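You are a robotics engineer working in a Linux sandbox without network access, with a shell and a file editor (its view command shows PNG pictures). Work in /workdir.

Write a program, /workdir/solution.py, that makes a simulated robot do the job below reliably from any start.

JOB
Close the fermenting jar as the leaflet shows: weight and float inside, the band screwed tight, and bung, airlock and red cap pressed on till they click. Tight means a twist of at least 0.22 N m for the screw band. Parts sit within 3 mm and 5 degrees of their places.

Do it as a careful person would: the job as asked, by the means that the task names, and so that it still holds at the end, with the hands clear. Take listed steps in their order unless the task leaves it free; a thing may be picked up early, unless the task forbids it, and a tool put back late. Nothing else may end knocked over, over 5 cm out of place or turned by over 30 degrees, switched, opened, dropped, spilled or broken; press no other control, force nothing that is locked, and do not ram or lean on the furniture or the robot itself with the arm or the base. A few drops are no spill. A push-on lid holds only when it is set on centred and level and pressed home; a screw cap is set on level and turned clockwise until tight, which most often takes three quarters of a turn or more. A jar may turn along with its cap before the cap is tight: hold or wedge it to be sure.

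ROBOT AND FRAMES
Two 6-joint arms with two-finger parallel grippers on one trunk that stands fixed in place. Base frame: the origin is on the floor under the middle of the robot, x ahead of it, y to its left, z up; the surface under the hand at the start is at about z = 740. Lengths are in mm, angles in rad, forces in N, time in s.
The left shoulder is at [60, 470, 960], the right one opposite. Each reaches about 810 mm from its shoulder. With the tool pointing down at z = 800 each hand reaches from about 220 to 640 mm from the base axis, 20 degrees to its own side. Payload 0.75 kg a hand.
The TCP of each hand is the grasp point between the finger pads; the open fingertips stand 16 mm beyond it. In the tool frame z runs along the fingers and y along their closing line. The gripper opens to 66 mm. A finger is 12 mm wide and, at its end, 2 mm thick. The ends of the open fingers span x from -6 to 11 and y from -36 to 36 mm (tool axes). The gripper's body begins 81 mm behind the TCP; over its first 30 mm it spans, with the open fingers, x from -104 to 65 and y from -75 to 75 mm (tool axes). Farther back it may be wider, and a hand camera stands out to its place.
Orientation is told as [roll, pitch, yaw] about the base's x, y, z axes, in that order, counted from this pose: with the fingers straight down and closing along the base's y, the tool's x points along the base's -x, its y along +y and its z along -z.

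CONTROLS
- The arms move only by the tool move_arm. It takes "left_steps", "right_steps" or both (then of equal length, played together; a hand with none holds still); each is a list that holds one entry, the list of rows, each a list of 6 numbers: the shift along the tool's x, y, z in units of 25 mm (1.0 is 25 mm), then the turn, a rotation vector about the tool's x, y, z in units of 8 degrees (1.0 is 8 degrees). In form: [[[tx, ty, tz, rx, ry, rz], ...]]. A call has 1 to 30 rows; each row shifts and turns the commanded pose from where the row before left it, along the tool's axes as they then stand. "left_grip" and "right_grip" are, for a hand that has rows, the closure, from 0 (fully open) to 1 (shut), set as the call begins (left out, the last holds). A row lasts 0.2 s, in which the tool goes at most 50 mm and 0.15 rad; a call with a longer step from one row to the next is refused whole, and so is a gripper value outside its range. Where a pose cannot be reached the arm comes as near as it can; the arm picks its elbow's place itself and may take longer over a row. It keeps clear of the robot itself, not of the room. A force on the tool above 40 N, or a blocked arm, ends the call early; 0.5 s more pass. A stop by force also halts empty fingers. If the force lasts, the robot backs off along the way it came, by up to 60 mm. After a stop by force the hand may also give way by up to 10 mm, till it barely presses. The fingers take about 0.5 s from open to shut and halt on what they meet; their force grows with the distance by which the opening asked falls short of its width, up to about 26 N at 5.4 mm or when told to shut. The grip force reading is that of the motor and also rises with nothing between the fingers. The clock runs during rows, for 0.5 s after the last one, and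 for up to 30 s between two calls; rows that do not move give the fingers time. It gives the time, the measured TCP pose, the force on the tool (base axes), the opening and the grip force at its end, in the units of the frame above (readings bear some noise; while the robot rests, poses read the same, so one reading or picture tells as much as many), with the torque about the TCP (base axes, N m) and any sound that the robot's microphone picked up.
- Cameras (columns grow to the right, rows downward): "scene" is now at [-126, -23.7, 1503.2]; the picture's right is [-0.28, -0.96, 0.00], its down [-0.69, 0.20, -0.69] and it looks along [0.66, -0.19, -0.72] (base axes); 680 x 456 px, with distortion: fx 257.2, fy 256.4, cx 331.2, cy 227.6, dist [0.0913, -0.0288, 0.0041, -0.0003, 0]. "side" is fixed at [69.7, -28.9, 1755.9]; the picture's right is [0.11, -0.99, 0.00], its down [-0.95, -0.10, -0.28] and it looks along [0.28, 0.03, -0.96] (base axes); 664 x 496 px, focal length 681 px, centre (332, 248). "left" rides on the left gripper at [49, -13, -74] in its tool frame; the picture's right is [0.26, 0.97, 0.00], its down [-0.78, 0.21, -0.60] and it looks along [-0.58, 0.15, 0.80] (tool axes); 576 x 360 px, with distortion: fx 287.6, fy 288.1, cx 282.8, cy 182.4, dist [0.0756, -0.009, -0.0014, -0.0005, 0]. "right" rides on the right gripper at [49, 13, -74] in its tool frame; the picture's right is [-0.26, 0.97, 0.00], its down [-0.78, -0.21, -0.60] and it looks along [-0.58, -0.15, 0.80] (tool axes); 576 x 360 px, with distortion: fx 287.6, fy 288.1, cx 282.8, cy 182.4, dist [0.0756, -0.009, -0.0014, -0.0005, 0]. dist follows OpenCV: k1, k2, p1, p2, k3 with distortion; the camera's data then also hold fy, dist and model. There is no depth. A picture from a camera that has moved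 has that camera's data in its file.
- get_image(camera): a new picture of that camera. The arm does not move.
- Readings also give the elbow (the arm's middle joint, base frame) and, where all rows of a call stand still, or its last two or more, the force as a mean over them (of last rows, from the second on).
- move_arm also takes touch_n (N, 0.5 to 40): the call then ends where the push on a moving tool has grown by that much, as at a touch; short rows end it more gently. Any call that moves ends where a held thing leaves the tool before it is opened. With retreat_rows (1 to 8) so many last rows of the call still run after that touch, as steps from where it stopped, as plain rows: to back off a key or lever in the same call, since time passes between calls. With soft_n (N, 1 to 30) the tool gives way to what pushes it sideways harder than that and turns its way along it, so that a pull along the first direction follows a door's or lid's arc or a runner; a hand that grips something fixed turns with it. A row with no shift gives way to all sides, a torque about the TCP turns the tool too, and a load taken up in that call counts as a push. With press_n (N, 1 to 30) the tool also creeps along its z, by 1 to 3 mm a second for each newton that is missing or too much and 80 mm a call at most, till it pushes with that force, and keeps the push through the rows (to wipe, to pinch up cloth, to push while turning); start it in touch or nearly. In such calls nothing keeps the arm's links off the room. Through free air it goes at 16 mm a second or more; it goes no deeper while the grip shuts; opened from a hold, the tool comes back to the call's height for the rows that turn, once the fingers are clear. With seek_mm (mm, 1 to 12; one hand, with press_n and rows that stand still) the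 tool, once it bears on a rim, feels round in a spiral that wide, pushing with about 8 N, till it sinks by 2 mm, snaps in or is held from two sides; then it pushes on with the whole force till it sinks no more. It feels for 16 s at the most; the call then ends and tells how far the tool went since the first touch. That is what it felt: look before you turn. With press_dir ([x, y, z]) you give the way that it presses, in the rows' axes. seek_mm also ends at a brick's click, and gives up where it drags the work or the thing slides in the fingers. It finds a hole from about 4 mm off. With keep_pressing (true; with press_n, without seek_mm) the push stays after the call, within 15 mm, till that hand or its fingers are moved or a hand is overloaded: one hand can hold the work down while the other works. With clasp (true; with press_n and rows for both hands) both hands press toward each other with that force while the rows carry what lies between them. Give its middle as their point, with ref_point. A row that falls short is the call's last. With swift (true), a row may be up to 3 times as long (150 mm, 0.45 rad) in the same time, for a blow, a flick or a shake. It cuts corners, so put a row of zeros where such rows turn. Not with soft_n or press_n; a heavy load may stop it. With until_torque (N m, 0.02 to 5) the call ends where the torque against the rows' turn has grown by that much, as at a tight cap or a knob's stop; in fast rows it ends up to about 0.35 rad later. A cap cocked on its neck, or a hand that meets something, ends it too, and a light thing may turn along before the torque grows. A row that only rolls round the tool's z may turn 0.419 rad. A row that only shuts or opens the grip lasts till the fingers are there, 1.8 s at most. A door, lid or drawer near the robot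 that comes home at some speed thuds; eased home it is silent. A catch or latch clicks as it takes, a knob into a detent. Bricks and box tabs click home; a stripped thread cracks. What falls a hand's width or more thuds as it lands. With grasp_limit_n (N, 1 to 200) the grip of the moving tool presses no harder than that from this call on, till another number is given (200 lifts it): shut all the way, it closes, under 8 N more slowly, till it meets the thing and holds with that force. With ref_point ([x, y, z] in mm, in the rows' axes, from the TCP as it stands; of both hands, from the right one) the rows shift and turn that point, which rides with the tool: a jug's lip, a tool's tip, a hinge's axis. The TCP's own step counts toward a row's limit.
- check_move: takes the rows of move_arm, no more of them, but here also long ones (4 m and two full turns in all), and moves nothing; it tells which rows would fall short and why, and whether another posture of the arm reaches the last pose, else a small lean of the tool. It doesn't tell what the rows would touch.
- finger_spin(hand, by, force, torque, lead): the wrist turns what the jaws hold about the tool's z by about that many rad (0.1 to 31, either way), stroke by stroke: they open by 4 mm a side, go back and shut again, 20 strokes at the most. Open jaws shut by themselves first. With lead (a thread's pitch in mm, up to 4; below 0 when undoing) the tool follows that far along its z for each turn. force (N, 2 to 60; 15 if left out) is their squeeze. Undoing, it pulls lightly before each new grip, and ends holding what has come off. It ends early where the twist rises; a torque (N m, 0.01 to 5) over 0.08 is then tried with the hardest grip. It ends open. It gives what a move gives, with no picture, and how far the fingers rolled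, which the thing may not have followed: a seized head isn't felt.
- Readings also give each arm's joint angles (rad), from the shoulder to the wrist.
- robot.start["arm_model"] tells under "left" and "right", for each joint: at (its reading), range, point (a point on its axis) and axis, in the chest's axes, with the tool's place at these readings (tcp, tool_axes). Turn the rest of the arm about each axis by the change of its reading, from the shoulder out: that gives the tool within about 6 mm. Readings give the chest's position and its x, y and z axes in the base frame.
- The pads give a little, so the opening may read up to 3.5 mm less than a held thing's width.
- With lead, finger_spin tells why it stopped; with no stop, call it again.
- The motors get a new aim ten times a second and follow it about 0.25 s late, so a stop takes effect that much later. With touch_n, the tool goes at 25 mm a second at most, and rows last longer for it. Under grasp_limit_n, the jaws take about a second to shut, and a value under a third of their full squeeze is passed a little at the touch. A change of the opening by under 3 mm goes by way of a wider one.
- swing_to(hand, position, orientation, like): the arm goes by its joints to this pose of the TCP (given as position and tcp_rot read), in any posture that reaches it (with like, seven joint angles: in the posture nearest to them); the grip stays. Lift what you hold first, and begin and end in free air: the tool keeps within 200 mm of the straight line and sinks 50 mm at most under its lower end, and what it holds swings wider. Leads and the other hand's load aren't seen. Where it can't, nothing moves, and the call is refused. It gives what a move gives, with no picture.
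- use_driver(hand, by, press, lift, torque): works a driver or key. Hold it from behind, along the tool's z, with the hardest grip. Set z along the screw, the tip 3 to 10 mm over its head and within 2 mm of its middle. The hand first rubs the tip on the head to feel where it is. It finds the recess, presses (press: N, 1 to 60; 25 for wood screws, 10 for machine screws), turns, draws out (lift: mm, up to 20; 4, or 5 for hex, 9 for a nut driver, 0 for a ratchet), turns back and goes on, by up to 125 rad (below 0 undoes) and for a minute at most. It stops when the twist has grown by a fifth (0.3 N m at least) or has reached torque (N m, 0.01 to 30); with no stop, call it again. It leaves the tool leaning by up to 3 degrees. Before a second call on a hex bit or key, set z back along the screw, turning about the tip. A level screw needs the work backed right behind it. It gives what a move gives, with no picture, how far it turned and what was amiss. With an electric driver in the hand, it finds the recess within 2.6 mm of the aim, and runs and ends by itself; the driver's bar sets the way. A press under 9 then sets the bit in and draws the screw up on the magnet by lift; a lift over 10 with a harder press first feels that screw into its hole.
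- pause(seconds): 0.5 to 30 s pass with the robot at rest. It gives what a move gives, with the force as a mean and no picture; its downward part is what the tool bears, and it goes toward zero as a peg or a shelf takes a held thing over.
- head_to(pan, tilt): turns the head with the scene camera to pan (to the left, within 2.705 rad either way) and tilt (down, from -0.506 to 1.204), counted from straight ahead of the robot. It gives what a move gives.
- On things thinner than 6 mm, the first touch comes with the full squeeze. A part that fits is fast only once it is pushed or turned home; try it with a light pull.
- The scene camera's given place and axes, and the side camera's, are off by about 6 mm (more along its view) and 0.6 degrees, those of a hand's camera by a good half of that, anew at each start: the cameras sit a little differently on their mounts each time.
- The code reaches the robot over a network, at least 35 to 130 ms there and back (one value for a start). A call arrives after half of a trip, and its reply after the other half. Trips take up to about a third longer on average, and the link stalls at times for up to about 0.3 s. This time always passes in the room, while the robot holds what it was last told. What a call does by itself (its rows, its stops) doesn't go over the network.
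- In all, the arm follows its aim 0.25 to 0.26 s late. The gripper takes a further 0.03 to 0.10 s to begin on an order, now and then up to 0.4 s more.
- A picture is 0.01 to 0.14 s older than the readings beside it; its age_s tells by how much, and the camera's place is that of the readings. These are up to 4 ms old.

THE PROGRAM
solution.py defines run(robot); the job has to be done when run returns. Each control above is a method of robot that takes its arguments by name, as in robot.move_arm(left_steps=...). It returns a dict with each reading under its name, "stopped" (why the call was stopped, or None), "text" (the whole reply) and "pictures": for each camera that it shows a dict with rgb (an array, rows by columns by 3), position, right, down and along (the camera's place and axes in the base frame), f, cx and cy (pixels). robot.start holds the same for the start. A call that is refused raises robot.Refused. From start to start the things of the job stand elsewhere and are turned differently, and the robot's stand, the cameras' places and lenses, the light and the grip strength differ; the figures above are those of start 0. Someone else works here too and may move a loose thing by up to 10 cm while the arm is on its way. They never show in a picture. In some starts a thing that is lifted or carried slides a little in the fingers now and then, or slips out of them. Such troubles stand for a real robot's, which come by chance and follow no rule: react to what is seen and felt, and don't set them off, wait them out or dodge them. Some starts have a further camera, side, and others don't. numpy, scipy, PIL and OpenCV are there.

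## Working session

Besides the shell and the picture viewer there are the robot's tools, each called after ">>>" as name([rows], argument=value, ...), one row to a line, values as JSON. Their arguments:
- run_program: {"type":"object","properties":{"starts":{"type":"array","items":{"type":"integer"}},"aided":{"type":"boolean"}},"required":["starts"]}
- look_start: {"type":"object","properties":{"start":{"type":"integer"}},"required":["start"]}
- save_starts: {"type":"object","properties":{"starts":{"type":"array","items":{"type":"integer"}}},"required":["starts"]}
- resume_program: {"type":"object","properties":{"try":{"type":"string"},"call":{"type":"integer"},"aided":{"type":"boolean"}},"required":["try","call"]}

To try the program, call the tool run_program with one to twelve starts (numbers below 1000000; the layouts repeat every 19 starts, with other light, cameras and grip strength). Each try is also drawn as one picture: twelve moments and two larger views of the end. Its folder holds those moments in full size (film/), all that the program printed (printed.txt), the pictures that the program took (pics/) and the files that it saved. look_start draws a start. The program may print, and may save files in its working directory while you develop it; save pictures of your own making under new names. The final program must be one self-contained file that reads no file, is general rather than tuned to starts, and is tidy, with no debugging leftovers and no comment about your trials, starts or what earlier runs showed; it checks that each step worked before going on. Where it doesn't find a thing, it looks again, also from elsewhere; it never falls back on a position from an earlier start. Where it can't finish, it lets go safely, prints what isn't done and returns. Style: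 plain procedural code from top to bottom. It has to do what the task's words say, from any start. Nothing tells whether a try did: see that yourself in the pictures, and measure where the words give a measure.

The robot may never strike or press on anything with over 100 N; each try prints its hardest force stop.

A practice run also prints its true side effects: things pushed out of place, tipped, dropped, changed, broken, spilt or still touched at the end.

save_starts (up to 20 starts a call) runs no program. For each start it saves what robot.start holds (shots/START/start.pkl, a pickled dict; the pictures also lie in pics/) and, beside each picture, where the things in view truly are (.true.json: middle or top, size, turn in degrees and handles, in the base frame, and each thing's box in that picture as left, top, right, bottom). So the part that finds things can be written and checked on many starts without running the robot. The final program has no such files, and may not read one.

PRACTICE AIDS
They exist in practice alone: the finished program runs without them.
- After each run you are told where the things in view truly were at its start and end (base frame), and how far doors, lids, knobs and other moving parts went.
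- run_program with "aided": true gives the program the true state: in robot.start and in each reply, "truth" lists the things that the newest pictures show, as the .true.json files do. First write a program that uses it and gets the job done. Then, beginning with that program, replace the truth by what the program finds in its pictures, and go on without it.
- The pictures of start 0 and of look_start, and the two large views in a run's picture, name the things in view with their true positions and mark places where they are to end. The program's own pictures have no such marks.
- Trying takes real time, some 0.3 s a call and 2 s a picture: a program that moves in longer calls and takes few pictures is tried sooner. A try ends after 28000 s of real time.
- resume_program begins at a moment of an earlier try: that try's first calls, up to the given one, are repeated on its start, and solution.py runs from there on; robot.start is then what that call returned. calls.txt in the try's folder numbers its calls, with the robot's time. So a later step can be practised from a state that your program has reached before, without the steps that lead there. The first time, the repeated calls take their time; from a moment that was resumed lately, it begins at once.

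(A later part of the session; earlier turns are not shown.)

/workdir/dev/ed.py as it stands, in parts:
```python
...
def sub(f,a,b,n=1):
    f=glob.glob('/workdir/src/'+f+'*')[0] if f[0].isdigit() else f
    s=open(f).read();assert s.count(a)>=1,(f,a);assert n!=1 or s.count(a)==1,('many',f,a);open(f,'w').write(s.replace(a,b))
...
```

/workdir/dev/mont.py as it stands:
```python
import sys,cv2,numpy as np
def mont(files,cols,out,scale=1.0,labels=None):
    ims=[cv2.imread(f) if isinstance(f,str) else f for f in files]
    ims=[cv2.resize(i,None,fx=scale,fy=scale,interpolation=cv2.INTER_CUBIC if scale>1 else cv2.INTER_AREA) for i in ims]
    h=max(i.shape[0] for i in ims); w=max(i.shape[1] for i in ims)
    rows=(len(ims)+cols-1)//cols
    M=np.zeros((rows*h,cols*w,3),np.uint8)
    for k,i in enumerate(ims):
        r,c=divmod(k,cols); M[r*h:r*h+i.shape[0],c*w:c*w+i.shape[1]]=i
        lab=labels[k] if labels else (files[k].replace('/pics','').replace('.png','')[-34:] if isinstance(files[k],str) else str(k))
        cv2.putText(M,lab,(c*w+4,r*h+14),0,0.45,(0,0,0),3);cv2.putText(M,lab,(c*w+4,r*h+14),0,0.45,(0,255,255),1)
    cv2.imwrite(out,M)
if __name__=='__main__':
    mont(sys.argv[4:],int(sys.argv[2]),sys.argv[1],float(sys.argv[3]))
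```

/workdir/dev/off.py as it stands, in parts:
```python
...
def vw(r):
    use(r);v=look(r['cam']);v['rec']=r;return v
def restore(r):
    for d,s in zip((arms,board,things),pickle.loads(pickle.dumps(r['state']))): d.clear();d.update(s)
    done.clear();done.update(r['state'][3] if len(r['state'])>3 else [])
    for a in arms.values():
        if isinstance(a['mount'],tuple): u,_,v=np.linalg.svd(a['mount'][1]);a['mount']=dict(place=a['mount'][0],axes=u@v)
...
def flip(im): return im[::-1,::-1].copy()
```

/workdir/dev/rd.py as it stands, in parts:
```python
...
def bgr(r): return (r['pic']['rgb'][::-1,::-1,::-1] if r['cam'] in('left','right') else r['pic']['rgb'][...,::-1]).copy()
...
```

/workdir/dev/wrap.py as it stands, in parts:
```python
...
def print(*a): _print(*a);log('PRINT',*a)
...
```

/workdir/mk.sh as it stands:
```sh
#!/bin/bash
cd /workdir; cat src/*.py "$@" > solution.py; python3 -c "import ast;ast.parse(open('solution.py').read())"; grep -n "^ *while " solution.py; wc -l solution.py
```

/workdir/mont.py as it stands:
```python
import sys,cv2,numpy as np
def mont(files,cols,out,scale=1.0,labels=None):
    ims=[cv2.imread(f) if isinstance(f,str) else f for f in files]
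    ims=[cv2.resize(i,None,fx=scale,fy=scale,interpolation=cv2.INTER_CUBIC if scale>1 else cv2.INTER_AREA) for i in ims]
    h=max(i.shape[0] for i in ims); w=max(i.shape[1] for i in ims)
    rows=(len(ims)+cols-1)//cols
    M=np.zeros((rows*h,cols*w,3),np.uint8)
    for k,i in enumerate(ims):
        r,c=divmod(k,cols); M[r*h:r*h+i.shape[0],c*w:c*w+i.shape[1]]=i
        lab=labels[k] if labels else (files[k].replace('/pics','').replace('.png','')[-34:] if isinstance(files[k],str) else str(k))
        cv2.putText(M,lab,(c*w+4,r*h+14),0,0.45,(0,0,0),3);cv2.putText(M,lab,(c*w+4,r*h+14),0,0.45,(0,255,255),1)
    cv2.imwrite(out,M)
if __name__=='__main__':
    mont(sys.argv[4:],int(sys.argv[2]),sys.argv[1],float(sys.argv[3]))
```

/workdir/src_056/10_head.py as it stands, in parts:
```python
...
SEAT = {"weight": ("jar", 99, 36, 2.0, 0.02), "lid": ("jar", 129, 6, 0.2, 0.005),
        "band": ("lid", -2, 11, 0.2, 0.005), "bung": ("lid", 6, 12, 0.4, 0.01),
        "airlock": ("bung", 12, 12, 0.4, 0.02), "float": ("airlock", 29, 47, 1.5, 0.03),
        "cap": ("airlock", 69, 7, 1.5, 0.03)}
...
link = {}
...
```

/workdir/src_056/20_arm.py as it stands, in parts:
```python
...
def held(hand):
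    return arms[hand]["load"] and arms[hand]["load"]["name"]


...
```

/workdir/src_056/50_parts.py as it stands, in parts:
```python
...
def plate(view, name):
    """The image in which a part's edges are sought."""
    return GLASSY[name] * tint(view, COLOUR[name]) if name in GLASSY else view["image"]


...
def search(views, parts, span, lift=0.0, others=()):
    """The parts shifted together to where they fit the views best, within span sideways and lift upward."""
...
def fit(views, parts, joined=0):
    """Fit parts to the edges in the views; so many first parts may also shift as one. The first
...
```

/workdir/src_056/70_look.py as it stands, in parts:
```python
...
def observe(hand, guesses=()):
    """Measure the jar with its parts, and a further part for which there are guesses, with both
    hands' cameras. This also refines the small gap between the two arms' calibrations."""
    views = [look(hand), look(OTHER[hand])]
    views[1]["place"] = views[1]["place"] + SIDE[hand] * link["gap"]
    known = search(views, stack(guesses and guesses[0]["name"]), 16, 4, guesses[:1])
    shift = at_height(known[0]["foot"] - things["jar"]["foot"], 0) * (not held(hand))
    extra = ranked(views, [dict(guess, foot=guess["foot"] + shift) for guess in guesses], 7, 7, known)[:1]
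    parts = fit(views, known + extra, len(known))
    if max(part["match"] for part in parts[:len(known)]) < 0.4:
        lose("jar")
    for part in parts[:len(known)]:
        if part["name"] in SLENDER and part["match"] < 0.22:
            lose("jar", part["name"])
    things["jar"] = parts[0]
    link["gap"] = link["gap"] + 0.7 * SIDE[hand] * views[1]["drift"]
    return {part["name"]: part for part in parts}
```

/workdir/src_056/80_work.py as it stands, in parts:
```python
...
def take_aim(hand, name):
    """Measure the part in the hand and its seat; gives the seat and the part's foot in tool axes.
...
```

```bash
cd /workdir && cat dev/rd.py | head -12; cat > dev/ta.py <<'E'
# offline take_aim for a part over runs
exec(open('dev/off.py').read())
import os
name=sys.argv[2]
for d in sorted(glob.glob('runs/'+sys.argv[1])):
    if not os.path.exists(d+'/rec.pkl'): continue
    R=load_run(d[5:])
    for a,b in zip(R,R[1:]):
        if b['n']==a['n']+1 and a['tag'].split()[:1] in(['bring_over'],['insert']) and a['tag'].endswith(name):
            restore(a);hand=a['cam'];V={a['cam']:vw(a),b['cam']:vw(b)};_look=look;look=lambda h:V[h]
            S=[];_r=ranked
            def ranked(v,g,*x):
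                S.extend(search(v,[k],*x)[0]['score'] for k in g);return _r(v,g,*x)
            link['gap']=np.zeros(3);_o=observe;P={}
            def observe(*x): P.update(_o(*x));return P
            try: take_aim(hand,name)
            except RuntimeError as e: print(e)
            look=_look;ranked=_r;observe=_o;s=SEAT[name][0];T=a['truth']
            print(d[5:],a['n'],' '.join('%.2f'%x for x in S),'m %.2f'%P[name]['match'],'dz %.1f'%(P[name]['foot'][2]-P[s]['foot'][2]-(T[name]['foot_top_z'][0]-T[s]['foot_top_z'][0])),flush=True)
E
nproc; time python3 dev/ta.py '056_start62*' airlock
```

```text
import pickle,glob,cv2,re,sys,numpy as np
sys.path.insert(0,'/workdir')
from mont import mont
np.set_printoptions(precision=1,suppress=True,linewidth=200)
def load(d):
    d=d if d.startswith('runs') else glob.glob('runs/'+d)[0]
    R,D=pickle.load(open(d+'/rec.pkl','rb'))
    F=sorted((f for f in glob.glob(d+'/pics/*.png')),key=lambda f:int(f.split('/')[-1].split('_')[0]))[-len(R):]
    for r,f in zip(R,F):
        assert r['cam'] in f;r['file']=f;r['pic']['rgb']=cv2.imread(f)[...,::-1].copy()
    return R
def bgr(r): return (r['pic']['rgb'][::-1,::-1,::-1] if r['cam'] in('left','right') else r['pic']['rgb'][...,::-1]).copy()
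2
056_start622 334 1.89 1.26 1.01 1.59 1.20 0.93 1.85 1.26 0.89 m 0.66 dz 1.2
056_start622 341 2.15 1.41 1.06 1.74 1.26 1.08 1.61 1.20 0.88 m 0.63 dz 0.8
the airlock has shifted in the fingers
056_start624 357 1.46 1.56 1.60 1.49 1.64 1.79 1.36 1.62 1.25 m 0.32 dz -30.4
056_start624 389 1.69 1.32 1.43 1.53 1.54 1.47 1.60 1.40 1.28 m 0.69 dz 0.6
the airlock has shifted in the fingers
056_start624 396 1.68 1.35 0.92 1.70 1.28 1.01 1.68 1.21 0.83 m 0.32 dz 1.0
056_start625 346 2.51 1.26 0.83 1.88 1.26 0.83 1.70 1.04 0.69 m 0.79 dz 0.9
056_start625 353 2.43 1.58 1.32 2.06 1.60 1.45 1.90 1.35 1.27 m 0.75 dz 0.5
056_start627 323 1.66 1.04 0.95 1.26 1.17 0.82 1.77 1.10 0.73 m 0.63 dz 1.2
056_start627 329 2.08 1.41 1.15 1.83 1.36 1.19 2.00 1.39 0.98 m 0.68 dz 1.4
real	0m10.927s
user	0m13.513s
sys	0m0.120s
```

```bash
cd /workdir && cat > /tmp/t.py <<'E'
exec(open('dev/off.py').read())
R={r['n']:r for r in load_run('056_start624')};I=[]
for n in (357,358,396,397):
    restore(R[n]);v=vw(R[n]);I.append(bgr(R[n]));t=plate(v,'airlock');I.append(flip(cv2.cvtColor(np.clip(128+t*.7,0,255).astype(np.uint8),cv2.COLOR_GRAY2BGR)))
mont(I,4,'v/a.png',.8,['357','','358','','396','','397',''])
E
python3 /tmp/t.py
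```

```text
(no output)
```

View /workdir/v/a.png

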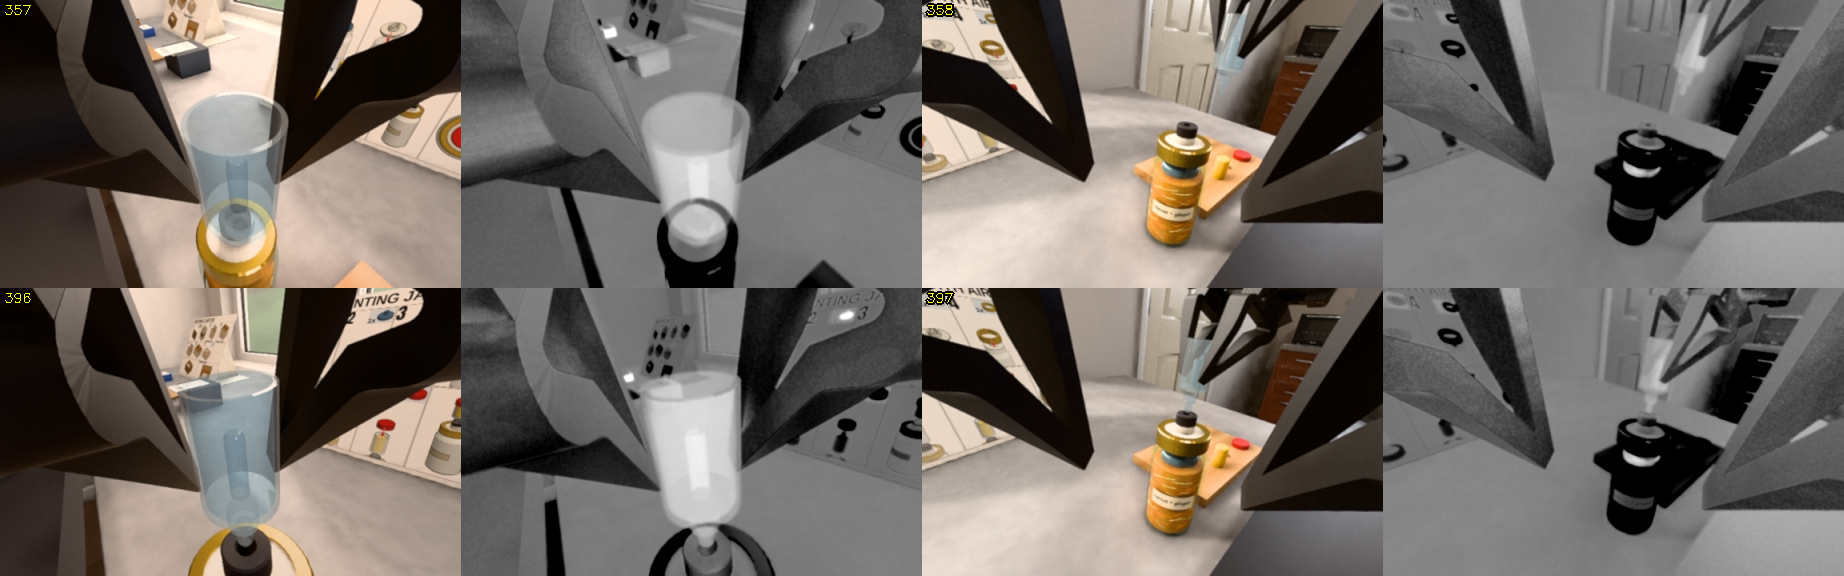

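```bash
cd /workdir && cat > dev/ta2.py <<'E'
exec(open('dev/off.py').read())
import os
name=sys.argv[2]
for d in sorted(glob.glob('runs/'+sys.argv[1])):
    if not os.path.exists(d+'/rec.pkl'): continue
    R=load_run(d[5:]);link['gap']=np.zeros(3)
    for a,b in zip(R,R[1:]):
        if b['n']==a['n']+1 and a['tag'].split()[:1] in(['bring_over'],['insert']) and a['tag'].endswith(name):
            restore(a);hand=a['cam'];V={a['cam']:vw(a),b['cam']:vw(b)};_look=look;look=lambda h:V[h]
            S=[];M=[];O=[];_r=ranked
            def ranked(v,g,*x):
                for k in g:
                    p=search(v,[k],*x)[0];S.append(p['score']);M.append(fit(v,[p])[0]['match']);O.append(sum(search([w],[k],*x)[0]['score'] for w in v))
                return _r(v,g,*x)
            _o=observe;P={}
            def observe(*x): P.update(_o(*x));return P
            try: take_aim(hand,name)
            except RuntimeError as e: pass
            look=_look;ranked=_r;observe=_o;s=SEAT[name][0];T=a['truth']
            f=lambda X:' '.join('%.2f'%x for x in np.reshape(X,(3,-1)).max(0))
            if P: print(d[5:].replace('_start',':'),a['n'],'S',f(S),'M',f(M),'O',f(O),'m %.2f'%P[name]['match'],'dz %.1f'%(P[name]['foot'][2]-P[s]['foot'][2]-(T[name]['foot_top_z'][0]-T[s]['foot_top_z'][0])),link['gap'],flush=True)
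E
(python3 dev/ta2.py '05[6]*' airlock > /tmp/a.txt &  python3 dev/ta2.py '05[23]*' airlock > /tmp/b.txt; wait); cat /tmp/a.txt /tmp/b.txt | awk '{m=($5>$6?$5:$6); print $4-m, $0}' | sort -n | head -22 | cut -d' ' -f2-; cat /tmp/a.txt /tmp/b.txt | wc -l;  cat /tmp/a.txt /tmp/b.txt | awk '{m=($9>$10?$9:$10); printf "%.2f\n", $8-m}' | sort -n | head -10 | tr '\n' ' '
```

```text
056:624 357 S 1.49 1.64 1.79 M 0.57 0.48 0.33 O 1.62 1.62 1.84 m 0.32 dz -30.4 [-2.4  0.9  0.6]
053:548 303 S 1.54 1.63 1.48 M 0.56 0.46 0.30 O 1.68 1.58 1.51 m 0.48 dz 0.8 [-2.7 -0.2 -1.2]
052:522 333 S 1.67 1.57 1.07 M 0.70 0.51 0.27 O 1.90 1.55 1.11 m 0.36 dz 1.4 [-1.5 -0.2 -0.8]
056:624 389 S 1.70 1.54 1.44 M 0.68 0.30 0.26 O 1.70 1.55 1.52 m 0.69 dz 0.7 [-3.3  0.6 -0.3]
052:516 306 S 2.17 1.85 1.25 M 0.69 0.65 0.30 O 2.20 1.83 1.22 m 0.63 dz 1.1 [-2.5  0.3 -0.6]
056:613 300 S 1.66 1.34 0.91 M 0.59 0.29 0.25 O 1.70 1.30 0.99 m 0.55 dz 1.1 [-0.2  0.1  0.3]
056:612 364 S 1.61 1.15 1.22 M 0.60 0.24 0.19 O 1.71 1.31 1.22 m 0.61 dz 1.1 [1.  1.8 0.6]
053:548 309 S 1.85 1.45 1.42 M 0.67 0.38 0.29 O 1.85 1.48 1.47 m 0.67 dz 0.5 [-3.6 -0.4 -1.3]
056:612 374 S 1.72 1.32 1.13 M 0.68 0.48 0.31 O 1.73 1.36 1.27 m 0.68 dz 1.6 [1.  2.3 1.1]
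052:513 323 S 1.78 1.35 0.76 M 0.68 0.40 0.16 O 1.79 1.34 0.96 m 0.68 dz 1.9 [ 0.8  1.1 -0.7]
056:614 376 S 1.63 1.19 1.07 M 0.56 0.30 0.21 O 1.70 1.14 0.94 m 0.55 dz 1.1 [-1.2  0.7 -1.9]
052:514 310 S 2.04 1.58 1.00 M 0.64 0.30 0.19 O 2.06 1.60 1.14 m 0.63 dz 0.5 [-2.1  0.2 -0.8]
052:519 326 S 1.86 1.39 0.82 M 0.50 0.31 0.13 O 2.09 1.38 0.87 m 0.48 dz 1.0 [-2.4  0.8 -1.6]
052:518 306 S 1.79 1.22 1.31 M 0.66 0.26 0.20 O 1.80 1.20 1.32 m 0.63 dz 0.5 [-0.2  0.6 -0.3]
052:519 332 S 2.22 1.74 1.45 M 0.62 0.34 0.23 O 2.24 1.75 1.44 m 0.63 dz 1.3 [-3.8  1.4 -2.2]
052:514 304 S 1.68 1.18 1.13 M 0.71 0.35 0.24 O 1.79 1.52 1.30 m 0.67 dz 0.4 [-1.5  0.2 -0.6]
056:614 383 S 1.96 1.42 1.01 M 0.57 0.30 0.24 O 2.03 1.41 1.02 m 0.47 dz 2.1 [-2.   1.  -2.5]
053:538 309 S 1.98 1.43 1.07 M 0.56 0.39 0.23 O 2.10 1.41 0.96 m 0.71 dz 0.9 [-3.2  1.4 -1. ]
056:624 396 S 1.89 1.34 1.12 M 0.71 0.36 0.25 O 1.91 1.41 1.05 m 0.60 dz 0.1 [-4.2  0.  -0.2]
053:546 317 S 1.98 1.42 0.93 M 0.56 0.32 0.25 O 2.08 1.41 1.10 m 0.52 dz 1.9 [-1.1  1.  -0.7]
052:522 342 S 2.06 1.48 1.38 M 0.68 0.37 0.35 O 2.06 1.56 1.38 m 0.60 dz 0.8 [-1.8  0.1 -1.1]
053:546 312 S 1.77 1.18 0.94 M 0.72 0.29 0.18 O 1.77 1.32 0.93 m 0.55 dz 0.2 [-0.7  0.9 -0.7]
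71
0.04 0.09 0.10 0.16 0.16 0.17 0.19 0.19 0.19 0.20 
```

```bash
cd /workdir && python3 - <<'E'
exec(open('dev/ed.py').read())
sub('70','''    extra = ranked(views, [dict(guess, foot=guess["foot"] + shift) for guess in guesses], 7, 7, known)[:1]
    parts = fit(views, known + extra, len(known))
''','''    extra = ranked(views, [dict(guess, foot=guess["foot"] + shift) for guess in guesses], 7, 7, known)
    if held(hand):
        extra.sort(key=lambda part: -fit(views, [part])[0]["match"] - 0.1 * part["score"])
    parts = fit(views, known + extra[:1], len(known))
''')
E
(python3 dev/ta2.py '056*' float > /tmp/a.txt; python3 dev/ta2.py '056*' airlock >> /tmp/a.txt ) &  python3 dev/ta2.py '05[23]*' airlock > /tmp/b.txt; wait; cat /tmp/a.txt /tmp/b.txt | sed 's/ S.* m / /' | sort -k3 -n | head -6;  cat /tmp/a.txt /tmp/b.txt | sed 's/ S.* m / /' | sort -k5 -n | sed -n '1,2p;$p'; grep -n "tall" src/80_work.py
```

```text
056:624 357 0.43 dz -0.7 [-2.6 -0.   0.4]
056:614 383 0.47 dz 2.1 [-2.   1.  -2.5]
052:519 326 0.48 dz 1.0 [-2.4  0.8 -1.6]
056:617 323 0.51 dz 0.6 [-0.7  0.4 -1.2]
053:546 317 0.52 dz 2.0 [-1.   1.1 -0.9]
053:536 327 0.55 dz 0.2 [0.4 2.5 1.5]
056:624 460 0.61 dz -1.9 [-1.6  1.3  0.8]
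056:624 467 0.71 dz -1.3 [-1.7  3.   0.9]
056:616 306 0.78 dz 2.7 [-1.2  1.8 -1.2]
5:    stalls, heard = 0, sounds()
9:        if miss[2] > -0.8 or stalls >= patience or sounds() != heard:
11:        miss[2] = max(miss[2], -step) + stalls * max(miss[2], -step / 2)
13:        stalls = stalls + 1 if before[2] - where(hand, ref)[2] < 0.4 else 0
159:    A tall part may have swung or slid far between the fingers."""
161:    part, tip, tall = load(hand), where(hand), size(name)[1] > 40
162:    swings = [turn(angle * pose(hand)[1][:, 1]) for angle in (0, -0.14, 0.14)[:1 + 2 * tall]]
```

```bash
cd /workdir && ./mk.sh dev/wrap.py; timeout 500 python3 dev/dry.py 1 2>&1 | tail -20
```

```text
1779 solution.py
1 ['cap'] 229 401
```

>>> run_program(starts=[700,701,702,703,704,705,706,707,708,709,710,711], aided=true)

```text
start 700: the program ran to its end; ended at 646 s after 446 calls; force stops 0; side effects: none; picture: runs/057_start700/film.png
truly, at the start (base frame, mm): fermenting jar middle [495.0, 36.0, 807.0], turned -127.0 degrees; pickling weight middle [290.0, -18.0, 771.0], turned -90.0 degrees; airlock lid middle [370.0, -18.0, 767.0], turned -90.0 degrees; airlock float middle [284.0, -78.0, 779.0], turned -90.0 degrees; screw band middle [364.0, -103.0, 767.0], turned -90.0 degrees; rubber bung middle [479.0, -71.0, 752.0], turned 22.0 degrees; airlock middle [360.0, -388.0, 778.0], turned -85.0 degrees; airlock cap middle [289.0, -191.0, 764.0], turned -90.0 degrees; airlock parts board middle [329.0, -103.0, 749.0], turned -90.0 degrees; fermenting jar leaflet middle [700.0, 206.0, 873.0], turned -77.0 degrees
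truly, at the end (base frame, mm): fermenting jar middle [275.0, 78.0, 807.0], turned -151.0 degrees; pickling weight middle [274.0, 77.0, 852.0], turned -93.0 degrees; airlock lid middle [274.0, 77.0, 878.0], turned -85.0 degrees; airlock float middle [274.0, 77.0, 937.0], turned -81.0 degrees; screw band middle [275.0, 78.0, 871.0], turned 165.0 degrees; rubber bung middle [274.0, 77.0, 887.0], turned 48.0 degrees; airlock middle [274.0, 77.0, 925.0], turned -19.0 degrees; airlock cap middle [274.0, 78.0, 962.0], turned -72.0 degrees; shipping label middle [495.0, 720.0, 815.0], turned -90.0 degrees; label feeder middle [521.0, 720.0, 777.0], turned -90.0 degrees; airlock parts board middle [329.0, -103.0, 749.0], turned -90.0 degrees
Trouble: the jar is not where it should be

start 701: the program ran to its end; ended at 739 s after 486 calls; force stops 0; side effects: none; picture: runs/057_start701/film.png
truly, at the start (base frame, mm): fermenting jar middle [408.0, 171.0, 807.0], turned -107.0 degrees; pickling weight middle [360.0, -33.0, 771.0], turned -101.0 degrees; airlock lid middle [438.0, -48.0, 767.0], turned -101.0 degrees; airlock float middle [344.0, -91.0, 779.0], turned -101.0 degrees; screw band middle [418.0, -130.0, 767.0], turned -101.0 degrees; rubber bung middle [439.0, 58.0, 752.0], turned -165.0 degrees; airlock middle [385.0, 45.0, 778.0], turned -65.0 degrees; airlock cap middle [328.0, -203.0, 764.0], turned -101.0 degrees; airlock parts board middle [383.0, -124.0, 749.0], turned -101.0 degrees
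truly, at the end (base frame, mm): fermenting jar middle [366.0, 208.0, 807.0], turned -119.0 degrees; pickling weight middle [368.0, 207.0, 852.0], turned -98.0 degrees; airlock lid middle [367.0, 207.0, 878.0], turned -108.0 degrees; airlock float middle [366.0, 207.0, 937.0], turned -79.0 degrees; screw band middle [366.0, 208.0, 871.0], turned 164.0 degrees; rubber bung middle [367.0, 207.0, 887.0], turned -63.0 degrees; airlock middle [367.0, 207.0, 925.0], turned -49.0 degrees; airlock cap middle [366.0, 207.0, 962.0], turned -73.0 degrees; airlock parts board middle [383.0, -124.0, 749.0], turned -101.0 degrees
Trouble: the jar is not where it should be

start 702: the program ran to its end; ended at 694 s after 478 calls; force stops 0; side effects: none; picture: runs/057_start702/film.png
truly, at the start (base frame, mm): fermenting jar middle [534.0, 166.0, 807.0], turned -126.0 degrees; pickling weight middle [386.0, -43.0, 771.0], turned -110.0 degrees; airlock lid middle [461.0, -70.0, 767.0], turned -110.0 degrees; airlock float middle [361.0, -98.0, 779.0], turned -110.0 degrees; screw band middle [428.0, -149.0, 767.0], turned -110.0 degrees; rubber bung middle [390.0, 125.0, 752.0], turned 153.0 degrees; airlock middle [570.0, -42.0, 778.0], turned 43.0 degrees; airlock cap middle [327.0, -206.0, 764.0], turned -110.0 degrees; airlock parts board middle [395.0, -137.0, 749.0], turned -110.0 degrees
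truly, at the end (base frame, mm): fermenting jar middle [407.0, 58.0, 807.0], turned -152.0 degrees; pickling weight middle [406.0, 57.0, 852.0], turned -113.0 degrees; airlock lid middle [406.0, 58.0, 878.0], turned -107.0 degrees; airlock float middle [407.0, 59.0, 937.0], turned -105.0 degrees; screw band middle [407.0, 58.0, 871.0], turned 162.0 degrees; rubber bung middle [406.0, 58.0, 887.0], turned 150.0 degrees; airlock middle [406.0, 58.0, 925.0], turned 60.0 degrees; airlock cap middle [406.0, 58.0, 962.0], turned -98.0 degrees; airlock parts board middle [395.0, -137.0, 749.0], turned -110.0 degrees; shipping label middle [545.0, 720.0, 815.0], turned -90.0 degrees

start 703: the program ran to its end; ended at 702 s after 495 calls; force stops 0; side effects: none; picture: runs/057_start703/film.png
truly, at the start (base frame, mm): fermenting jar middle [335.0, 107.0, 807.0], turned -3.0 degrees; pickling weight middle [290.0, -25.0, 771.0], turned -90.0 degrees; airlock lid middle [370.0, -25.0, 767.0], turned -90.0 degrees; airlock float middle [285.0, -85.0, 779.0], turned -90.0 degrees; screw band middle [365.0, -110.0, 767.0], turned -90.0 degrees; rubber bung middle [288.0, -264.0, 752.0], turned 42.0 degrees; airlock middle [438.0, 141.0, 778.0], turned -114.0 degrees; airlock cap middle [290.0, -198.0, 764.0], turned -90.0 degrees; airlock parts board middle [330.0, -110.0, 749.0], turned -90.0 degrees; fermenting jar leaflet middle [638.0, 130.0, 873.0], turned -93.0 degrees
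truly, at the end (base frame, mm): fermenting jar middle [317.0, 82.0, 807.0], turned -24.0 degrees; pickling weight middle [317.0, 82.0, 852.0], turned -102.0 degrees; airlock lid middle [317.0, 82.0, 878.0], turned -96.0 degrees; airlock float middle [316.0, 82.0, 937.0], turned -82.0 degrees; screw band middle [317.0, 82.0, 871.0], turned 163.0 degrees; rubber bung middle [317.0, 82.0, 887.0], turned 62.0 degrees; airlock middle [317.0, 82.0, 925.0], turned -131.0 degrees; airlock cap middle [317.0, 82.0, 962.0], turned -74.0 degrees; shipping label middle [445.0, 770.0, 815.0], turned -90.0 degrees; airlock parts board middle [330.0, -110.0, 749.0], turned -90.0 degrees
Trouble: the weight is not where it should be

start 704: the program ran to its end; ended at 627 s after 422 calls; force stops 0; side effects: none; picture: runs/057_start704/film.png
truly, at the start (base frame, mm): fermenting jar middle [531.0, 176.0, 807.0], turned -137.0 degrees; pickling weight middle [313.0, -14.0, 771.0], turned -84.0 degrees; airlock lid middle [392.0, -6.0, 767.0], turned -84.0 degrees; airlock float middle [313.0, -74.0, 779.0], turned -84.0 degrees; screw band middle [396.0, -91.0, 767.0], turned -84.0 degrees; rubber bung middle [448.0, 117.0, 752.0], turned -72.0 degrees; airlock middle [546.0, 42.0, 778.0], turned -83.0 degrees; airlock cap middle [330.0, -186.0, 764.0], turned -84.0 degrees; airlock parts board middle [361.0, -95.0, 749.0], turned -84.0 degrees
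truly, at the end (base frame, mm): fermenting jar middle [330.0, 166.0, 807.0], turned -168.0 degrees; pickling weight middle [330.0, 166.0, 852.0], turned -87.0 degrees; airlock lid middle [330.0, 166.0, 878.0], turned -93.0 degrees; airlock float middle [330.0, 167.0, 937.0], turned -66.0 degrees; screw band middle [330.0, 166.0, 871.0], turned 159.0 degrees; rubber bung middle [330.0, 166.0, 887.0], turned -59.0 degrees; airlock middle [330.0, 166.0, 925.0], turned -91.0 degrees; airlock cap middle [330.0, 166.0, 962.0], turned -65.0 degrees

start 705: the program ran to its end; ended at 617 s after 435 calls; force stops 0; side effects: none; picture: runs/057_start705/film.png
truly, at the start (base frame, mm): fermenting jar middle [481.0, 71.0, 807.0], turned -60.0 degrees; pickling weight middle [331.0, -68.0, 771.0], turned -84.0 degrees; airlock lid middle [411.0, -60.0, 767.0], turned -84.0 degrees; airlock float middle [332.0, -128.0, 779.0], turned -84.0 degrees; screw band middle [414.0, -145.0, 767.0], turned -84.0 degrees; rubber bung middle [380.0, -377.0, 752.0], turned -175.0 degrees; airlock middle [365.0, 135.0, 778.0], turned -109.0 degrees; airlock cap middle [349.0, -240.0, 764.0], turned -84.0 degrees; airlock parts board middle [379.0, -148.0, 749.0], turned -84.0 degrees; fermenting jar leaflet middle [703.0, 247.0, 873.0], turned -103.0 degrees
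truly, at the end (base frame, mm): fermenting jar middle [428.0, 77.0, 807.0], turned -80.0 degrees; pickling weight middle [429.0, 77.0, 852.0], turned -85.0 degrees; airlock lid middle [429.0, 77.0, 878.0], turned -94.0 degrees; airlock float middle [429.0, 77.0, 937.0], turned -63.0 degrees; screw band middle [428.0, 77.0, 871.0], turned 178.0 degrees; rubber bung middle [429.0, 77.0, 887.0], turned -150.0 degrees; airlock middle [429.0, 77.0, 925.0], turned -107.0 degrees; airlock cap middle [429.0, 78.0, 962.0], turned -67.0 degrees; airlock parts board middle [379.0, -148.0, 749.0], turned -84.0 degrees; shipping label middle [545.0, 720.0, 815.0], turned -90.0 degrees

start 706: the program ran to its end; ended at 644 s after 447 calls; force stops 0; side effects: none; picture: runs/057_start706/film.png
truly, at the start (base frame, mm): fermenting jar middle [375.0, 161.0, 807.0], turned -109.0 degrees; pickling weight middle [335.0, -96.0, 771.0], turned -86.0 degrees; airlock lid middle [415.0, -90.0, 767.0], turned -86.0 degrees; airlock float middle [335.0, -156.0, 779.0], turned -86.0 degrees; screw band middle [416.0, -175.0, 767.0], turned -86.0 degrees; rubber bung middle [542.0, 114.0, 752.0], turned -8.0 degrees; airlock middle [574.0, -27.0, 778.0], turned -31.0 degrees; airlock cap middle [348.0, -268.0, 764.0], turned -86.0 degrees; airlock parts board middle [381.0, -177.0, 749.0], turned -86.0 degrees; fermenting jar leaflet middle [732.0, 142.0, 873.0], turned -97.0 degrees
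truly, at the end (base frame, mm): fermenting jar middle [352.0, 92.0, 807.0], turned -128.0 degrees; pickling weight middle [353.0, 92.0, 852.0], turned -87.0 degrees; airlock lid middle [352.0, 92.0, 878.0], turned -80.0 degrees; airlock float middle [350.0, 93.0, 937.0], turned -72.0 degrees; screw band middle [352.0, 92.0, 871.0], turned -170.0 degrees; rubber bung middle [352.0, 92.0, 887.0], turned -33.0 degrees; airlock middle [352.0, 92.0, 925.0], turned -10.0 degrees; airlock cap middle [352.0, 92.0, 962.0], turned -73.0 degrees; airlock parts board middle [381.0, -177.0, 749.0], turned -86.0 degrees; shipping label middle [545.0, 720.0, 815.0], turned -90.0 degrees

start 707: the program ran to its end; ended at 811 s after 562 calls; force stops 0; side effects: none; picture: runs/057_start707/film.png
truly, at the start (base frame, mm): fermenting jar middle [337.0, 65.0, 807.0], turned 28.0 degrees; pickling weight middle [311.0, -224.0, 771.0], turned -82.0 degrees; airlock lid middle [390.0, -212.0, 767.0], turned -82.0 degrees; airlock float middle [314.0, -284.0, 779.0], turned -82.0 degrees; screw band middle [397.0, -297.0, 767.0], turned -82.0 degrees; rubber bung middle [482.0, -122.0, 752.0], turned -21.0 degrees; airlock middle [403.0, -34.0, 778.0], turned -53.0 degrees; airlock cap middle [335.0, -395.0, 764.0], turned -82.0 degrees; airlock parts board middle [362.0, -302.0, 749.0], turned -82.0 degrees; fermenting jar leaflet middle [704.0, 10.0, 873.0], turned -91.0 degrees
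truly, at the end (base frame, mm): fermenting jar middle [314.0, 46.0, 807.0], turned 13.0 degrees; pickling weight middle [314.0, 46.0, 852.0], turned -75.0 degrees; airlock lid middle [314.0, 46.0, 878.0], turned -64.0 degrees; airlock float middle [314.0, 47.0, 937.0], turned -53.0 degrees; screw band middle [314.0, 46.0, 871.0], turned -168.0 degrees; rubber bung middle [314.0, 46.0, 887.0], turned 0.0 degrees; airlock middle [314.0, 46.0, 925.0], turned -41.0 degrees; airlock cap middle [314.0, 46.0, 962.0], turned -34.0 degrees; airlock parts board middle [362.0, -302.0, 749.0], turned -82.0 degrees; shipping label middle [495.0, 620.0, 815.0], turned -90.0 degrees; label feeder middle [521.0, 620.0, 777.0], turned -90.0 degrees
Trouble: the weight does not sit in its place
Trouble: the weight does not sit in its place

start 708: the program ran to its end; ended at 613 s after 436 calls; force stops 0; side effects: none; picture: runs/057_start708/film.png
truly, at the start (base frame, mm): fermenting jar middle [434.0, 244.0, 807.0], turned 171.0 degrees; pickling weight middle [345.0, -95.0, 771.0], turned -89.0 degrees; airlock lid middle [425.0, -93.0, 767.0], turned -89.0 degrees; airlock float middle [341.0, -155.0, 779.0], turned -89.0 degrees; screw band middle [422.0, -178.0, 767.0], turned -89.0 degrees; rubber bung middle [291.0, -12.0, 752.0], turned -144.0 degrees; airlock middle [436.0, 142.0, 778.0], turned 38.0 degrees; airlock cap middle [349.0, -268.0, 764.0], turned -89.0 degrees; fermenting jar leaflet middle [667.0, 113.0, 873.0], turned -107.0 degrees; airlock parts board middle [387.0, -179.0, 749.0], turned -89.0 degrees
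truly, at the end (base frame, mm): fermenting jar middle [340.0, 78.0, 807.0], turned 127.0 degrees; pickling weight middle [340.0, 79.0, 852.0], turned -97.0 degrees; airlock lid middle [340.0, 78.0, 878.0], turned -90.0 degrees; airlock float middle [342.0, 78.0, 937.0], turned -77.0 degrees; screw band middle [340.0, 78.0, 871.0], turned -180.0 degrees; rubber bung middle [340.0, 78.0, 887.0], turned -143.0 degrees; airlock middle [340.0, 78.0, 925.0], turned 17.0 degrees; airlock cap middle [340.0, 78.0, 962.0], turned -63.0 degrees; airlock parts board middle [387.0, -179.0, 749.0], turned -89.0 degrees; shipping label middle [495.0, 720.0, 815.0], turned -90.0 degrees

start 709: the program ran to its end; ended at 626 s after 446 calls; force stops 0; side effects: none; picture: runs/057_start709/film.png
truly, at the start (base frame, mm): fermenting jar middle [432.0, 89.0, 807.0], turned 116.0 degrees; pickling weight middle [334.0, -116.0, 771.0], turned -101.0 degrees; airlock lid middle [413.0, -131.0, 767.0], turned -101.0 degrees; airlock float middle [318.0, -174.0, 779.0], turned -101.0 degrees; screw band middle [391.0, -214.0, 767.0], turned -101.0 degrees; rubber bung middle [359.0, -397.0, 752.0], turned -70.0 degrees; airlock middle [473.0, -23.0, 778.0], turned -92.0 degrees; airlock cap middle [301.0, -285.0, 764.0], turned -101.0 degrees; airlock parts board middle [357.0, -207.0, 749.0], turned -101.0 degrees; fermenting jar leaflet middle [630.0, 89.0, 873.0], turned -82.0 degrees
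truly, at the end (base frame, mm): fermenting jar middle [348.0, 39.0, 807.0], turned 97.0 degrees; pickling weight middle [348.0, 38.0, 852.0], turned -100.0 degrees; airlock lid middle [347.0, 39.0, 878.0], turned -93.0 degrees; airlock float middle [348.0, 38.0, 937.0], turned -89.0 degrees; screw band middle [348.0, 39.0, 871.0], turned 171.0 degrees; rubber bung middle [347.0, 39.0, 887.0], turned 15.0 degrees; airlock middle [347.0, 39.0, 925.0], turned -76.0 degrees; airlock cap middle [347.0, 39.0, 962.0], turned -76.0 degrees; shipping label middle [495.0, 670.0, 815.0], turned -90.0 degrees; airlock parts board middle [357.0, -207.0, 749.0], turned -101.0 degrees; label feeder middle [521.0, 670.0, 777.0], turned -90.0 degrees

start 710: the program ran to its end; ended at 745 s after 473 calls; force stops 0; side effects: none; picture: runs/057_start710/film.png
truly, at the start (base frame, mm): fermenting jar middle [467.0, 195.0, 807.0], turned 45.0 degrees; pickling weight middle [331.0, 37.0, 771.0], turned -81.0 degrees; airlock lid middle [410.0, 49.0, 767.0], turned -81.0 degrees; airlock float middle [335.0, -23.0, 779.0], turned -81.0 degrees; screw band middle [418.0, -36.0, 767.0], turned -81.0 degrees; rubber bung middle [533.0, 23.0, 752.0], turned -142.0 degrees; airlock middle [559.0, -243.0, 778.0], turned 170.0 degrees; airlock cap middle [357.0, -134.0, 764.0], turned -81.0 degrees; airlock parts board middle [383.0, -41.0, 749.0], turned -81.0 degrees; fermenting jar leaflet middle [680.0, 204.0, 873.0], turned -85.0 degrees
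truly, at the end (base frame, mm): fermenting jar middle [333.0, 187.0, 807.0], turned 26.0 degrees; pickling weight middle [333.0, 187.0, 852.0], turned -75.0 degrees; airlock lid middle [333.0, 187.0, 878.0], turned -84.0 degrees; airlock float middle [334.0, 187.0, 937.0], turned -66.0 degrees; screw band middle [333.0, 187.0, 871.0], turned -177.0 degrees; rubber bung middle [333.0, 187.0, 887.0], turned -145.0 degrees; airlock middle [333.0, 187.0, 925.0], turned -153.0 degrees; airlock cap middle [333.0, 187.0, 962.0], turned -60.0 degrees
Trouble: the jar is not where it should be
Trouble: the weight is not where it should be

start 711: the program ran to its end; ended at 689 s after 456 calls; force stops 0; side effects: none; picture: runs/057_start711/film.png
truly, at the start (base frame, mm): fermenting jar middle [403.0, 103.0, 807.0], turned 56.0 degrees; pickling weight middle [325.0, -20.0, 771.0], turned -91.0 degrees; airlock lid middle [404.0, -22.0, 767.0], turned -91.0 degrees; airlock float middle [318.0, -79.0, 779.0], turned -91.0 degrees; screw band middle [397.0, -106.0, 767.0], turned -91.0 degrees; rubber bung middle [508.0, -113.0, 752.0], turned -28.0 degrees; airlock middle [485.0, -299.0, 778.0], turned 49.0 degrees; airlock cap middle [320.0, -193.0, 764.0], turned -91.0 degrees; airlock parts board middle [362.0, -106.0, 749.0], turned -91.0 degrees
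truly, at the end (base frame, mm): fermenting jar middle [404.0, 105.0, 807.0], turned 45.0 degrees; pickling weight middle [404.0, 106.0, 852.0], turned -87.0 degrees; airlock lid middle [405.0, 104.0, 878.0], turned -96.0 degrees; airlock float middle [405.0, 104.0, 937.0], turned -74.0 degrees; screw band middle [404.0, 105.0, 871.0], turned 175.0 degrees; rubber bung middle [405.0, 104.0, 887.0], turned -8.0 degrees; airlock middle [405.0, 104.0, 925.0], turned 86.0 degrees; airlock cap middle [405.0, 105.0, 962.0], turned -79.0 degrees; shipping label middle [545.0, 720.0, 815.0], turned -90.0 degrees; airlock parts board middle [362.0, -106.0, 749.0], turned -91.0 degrees
```

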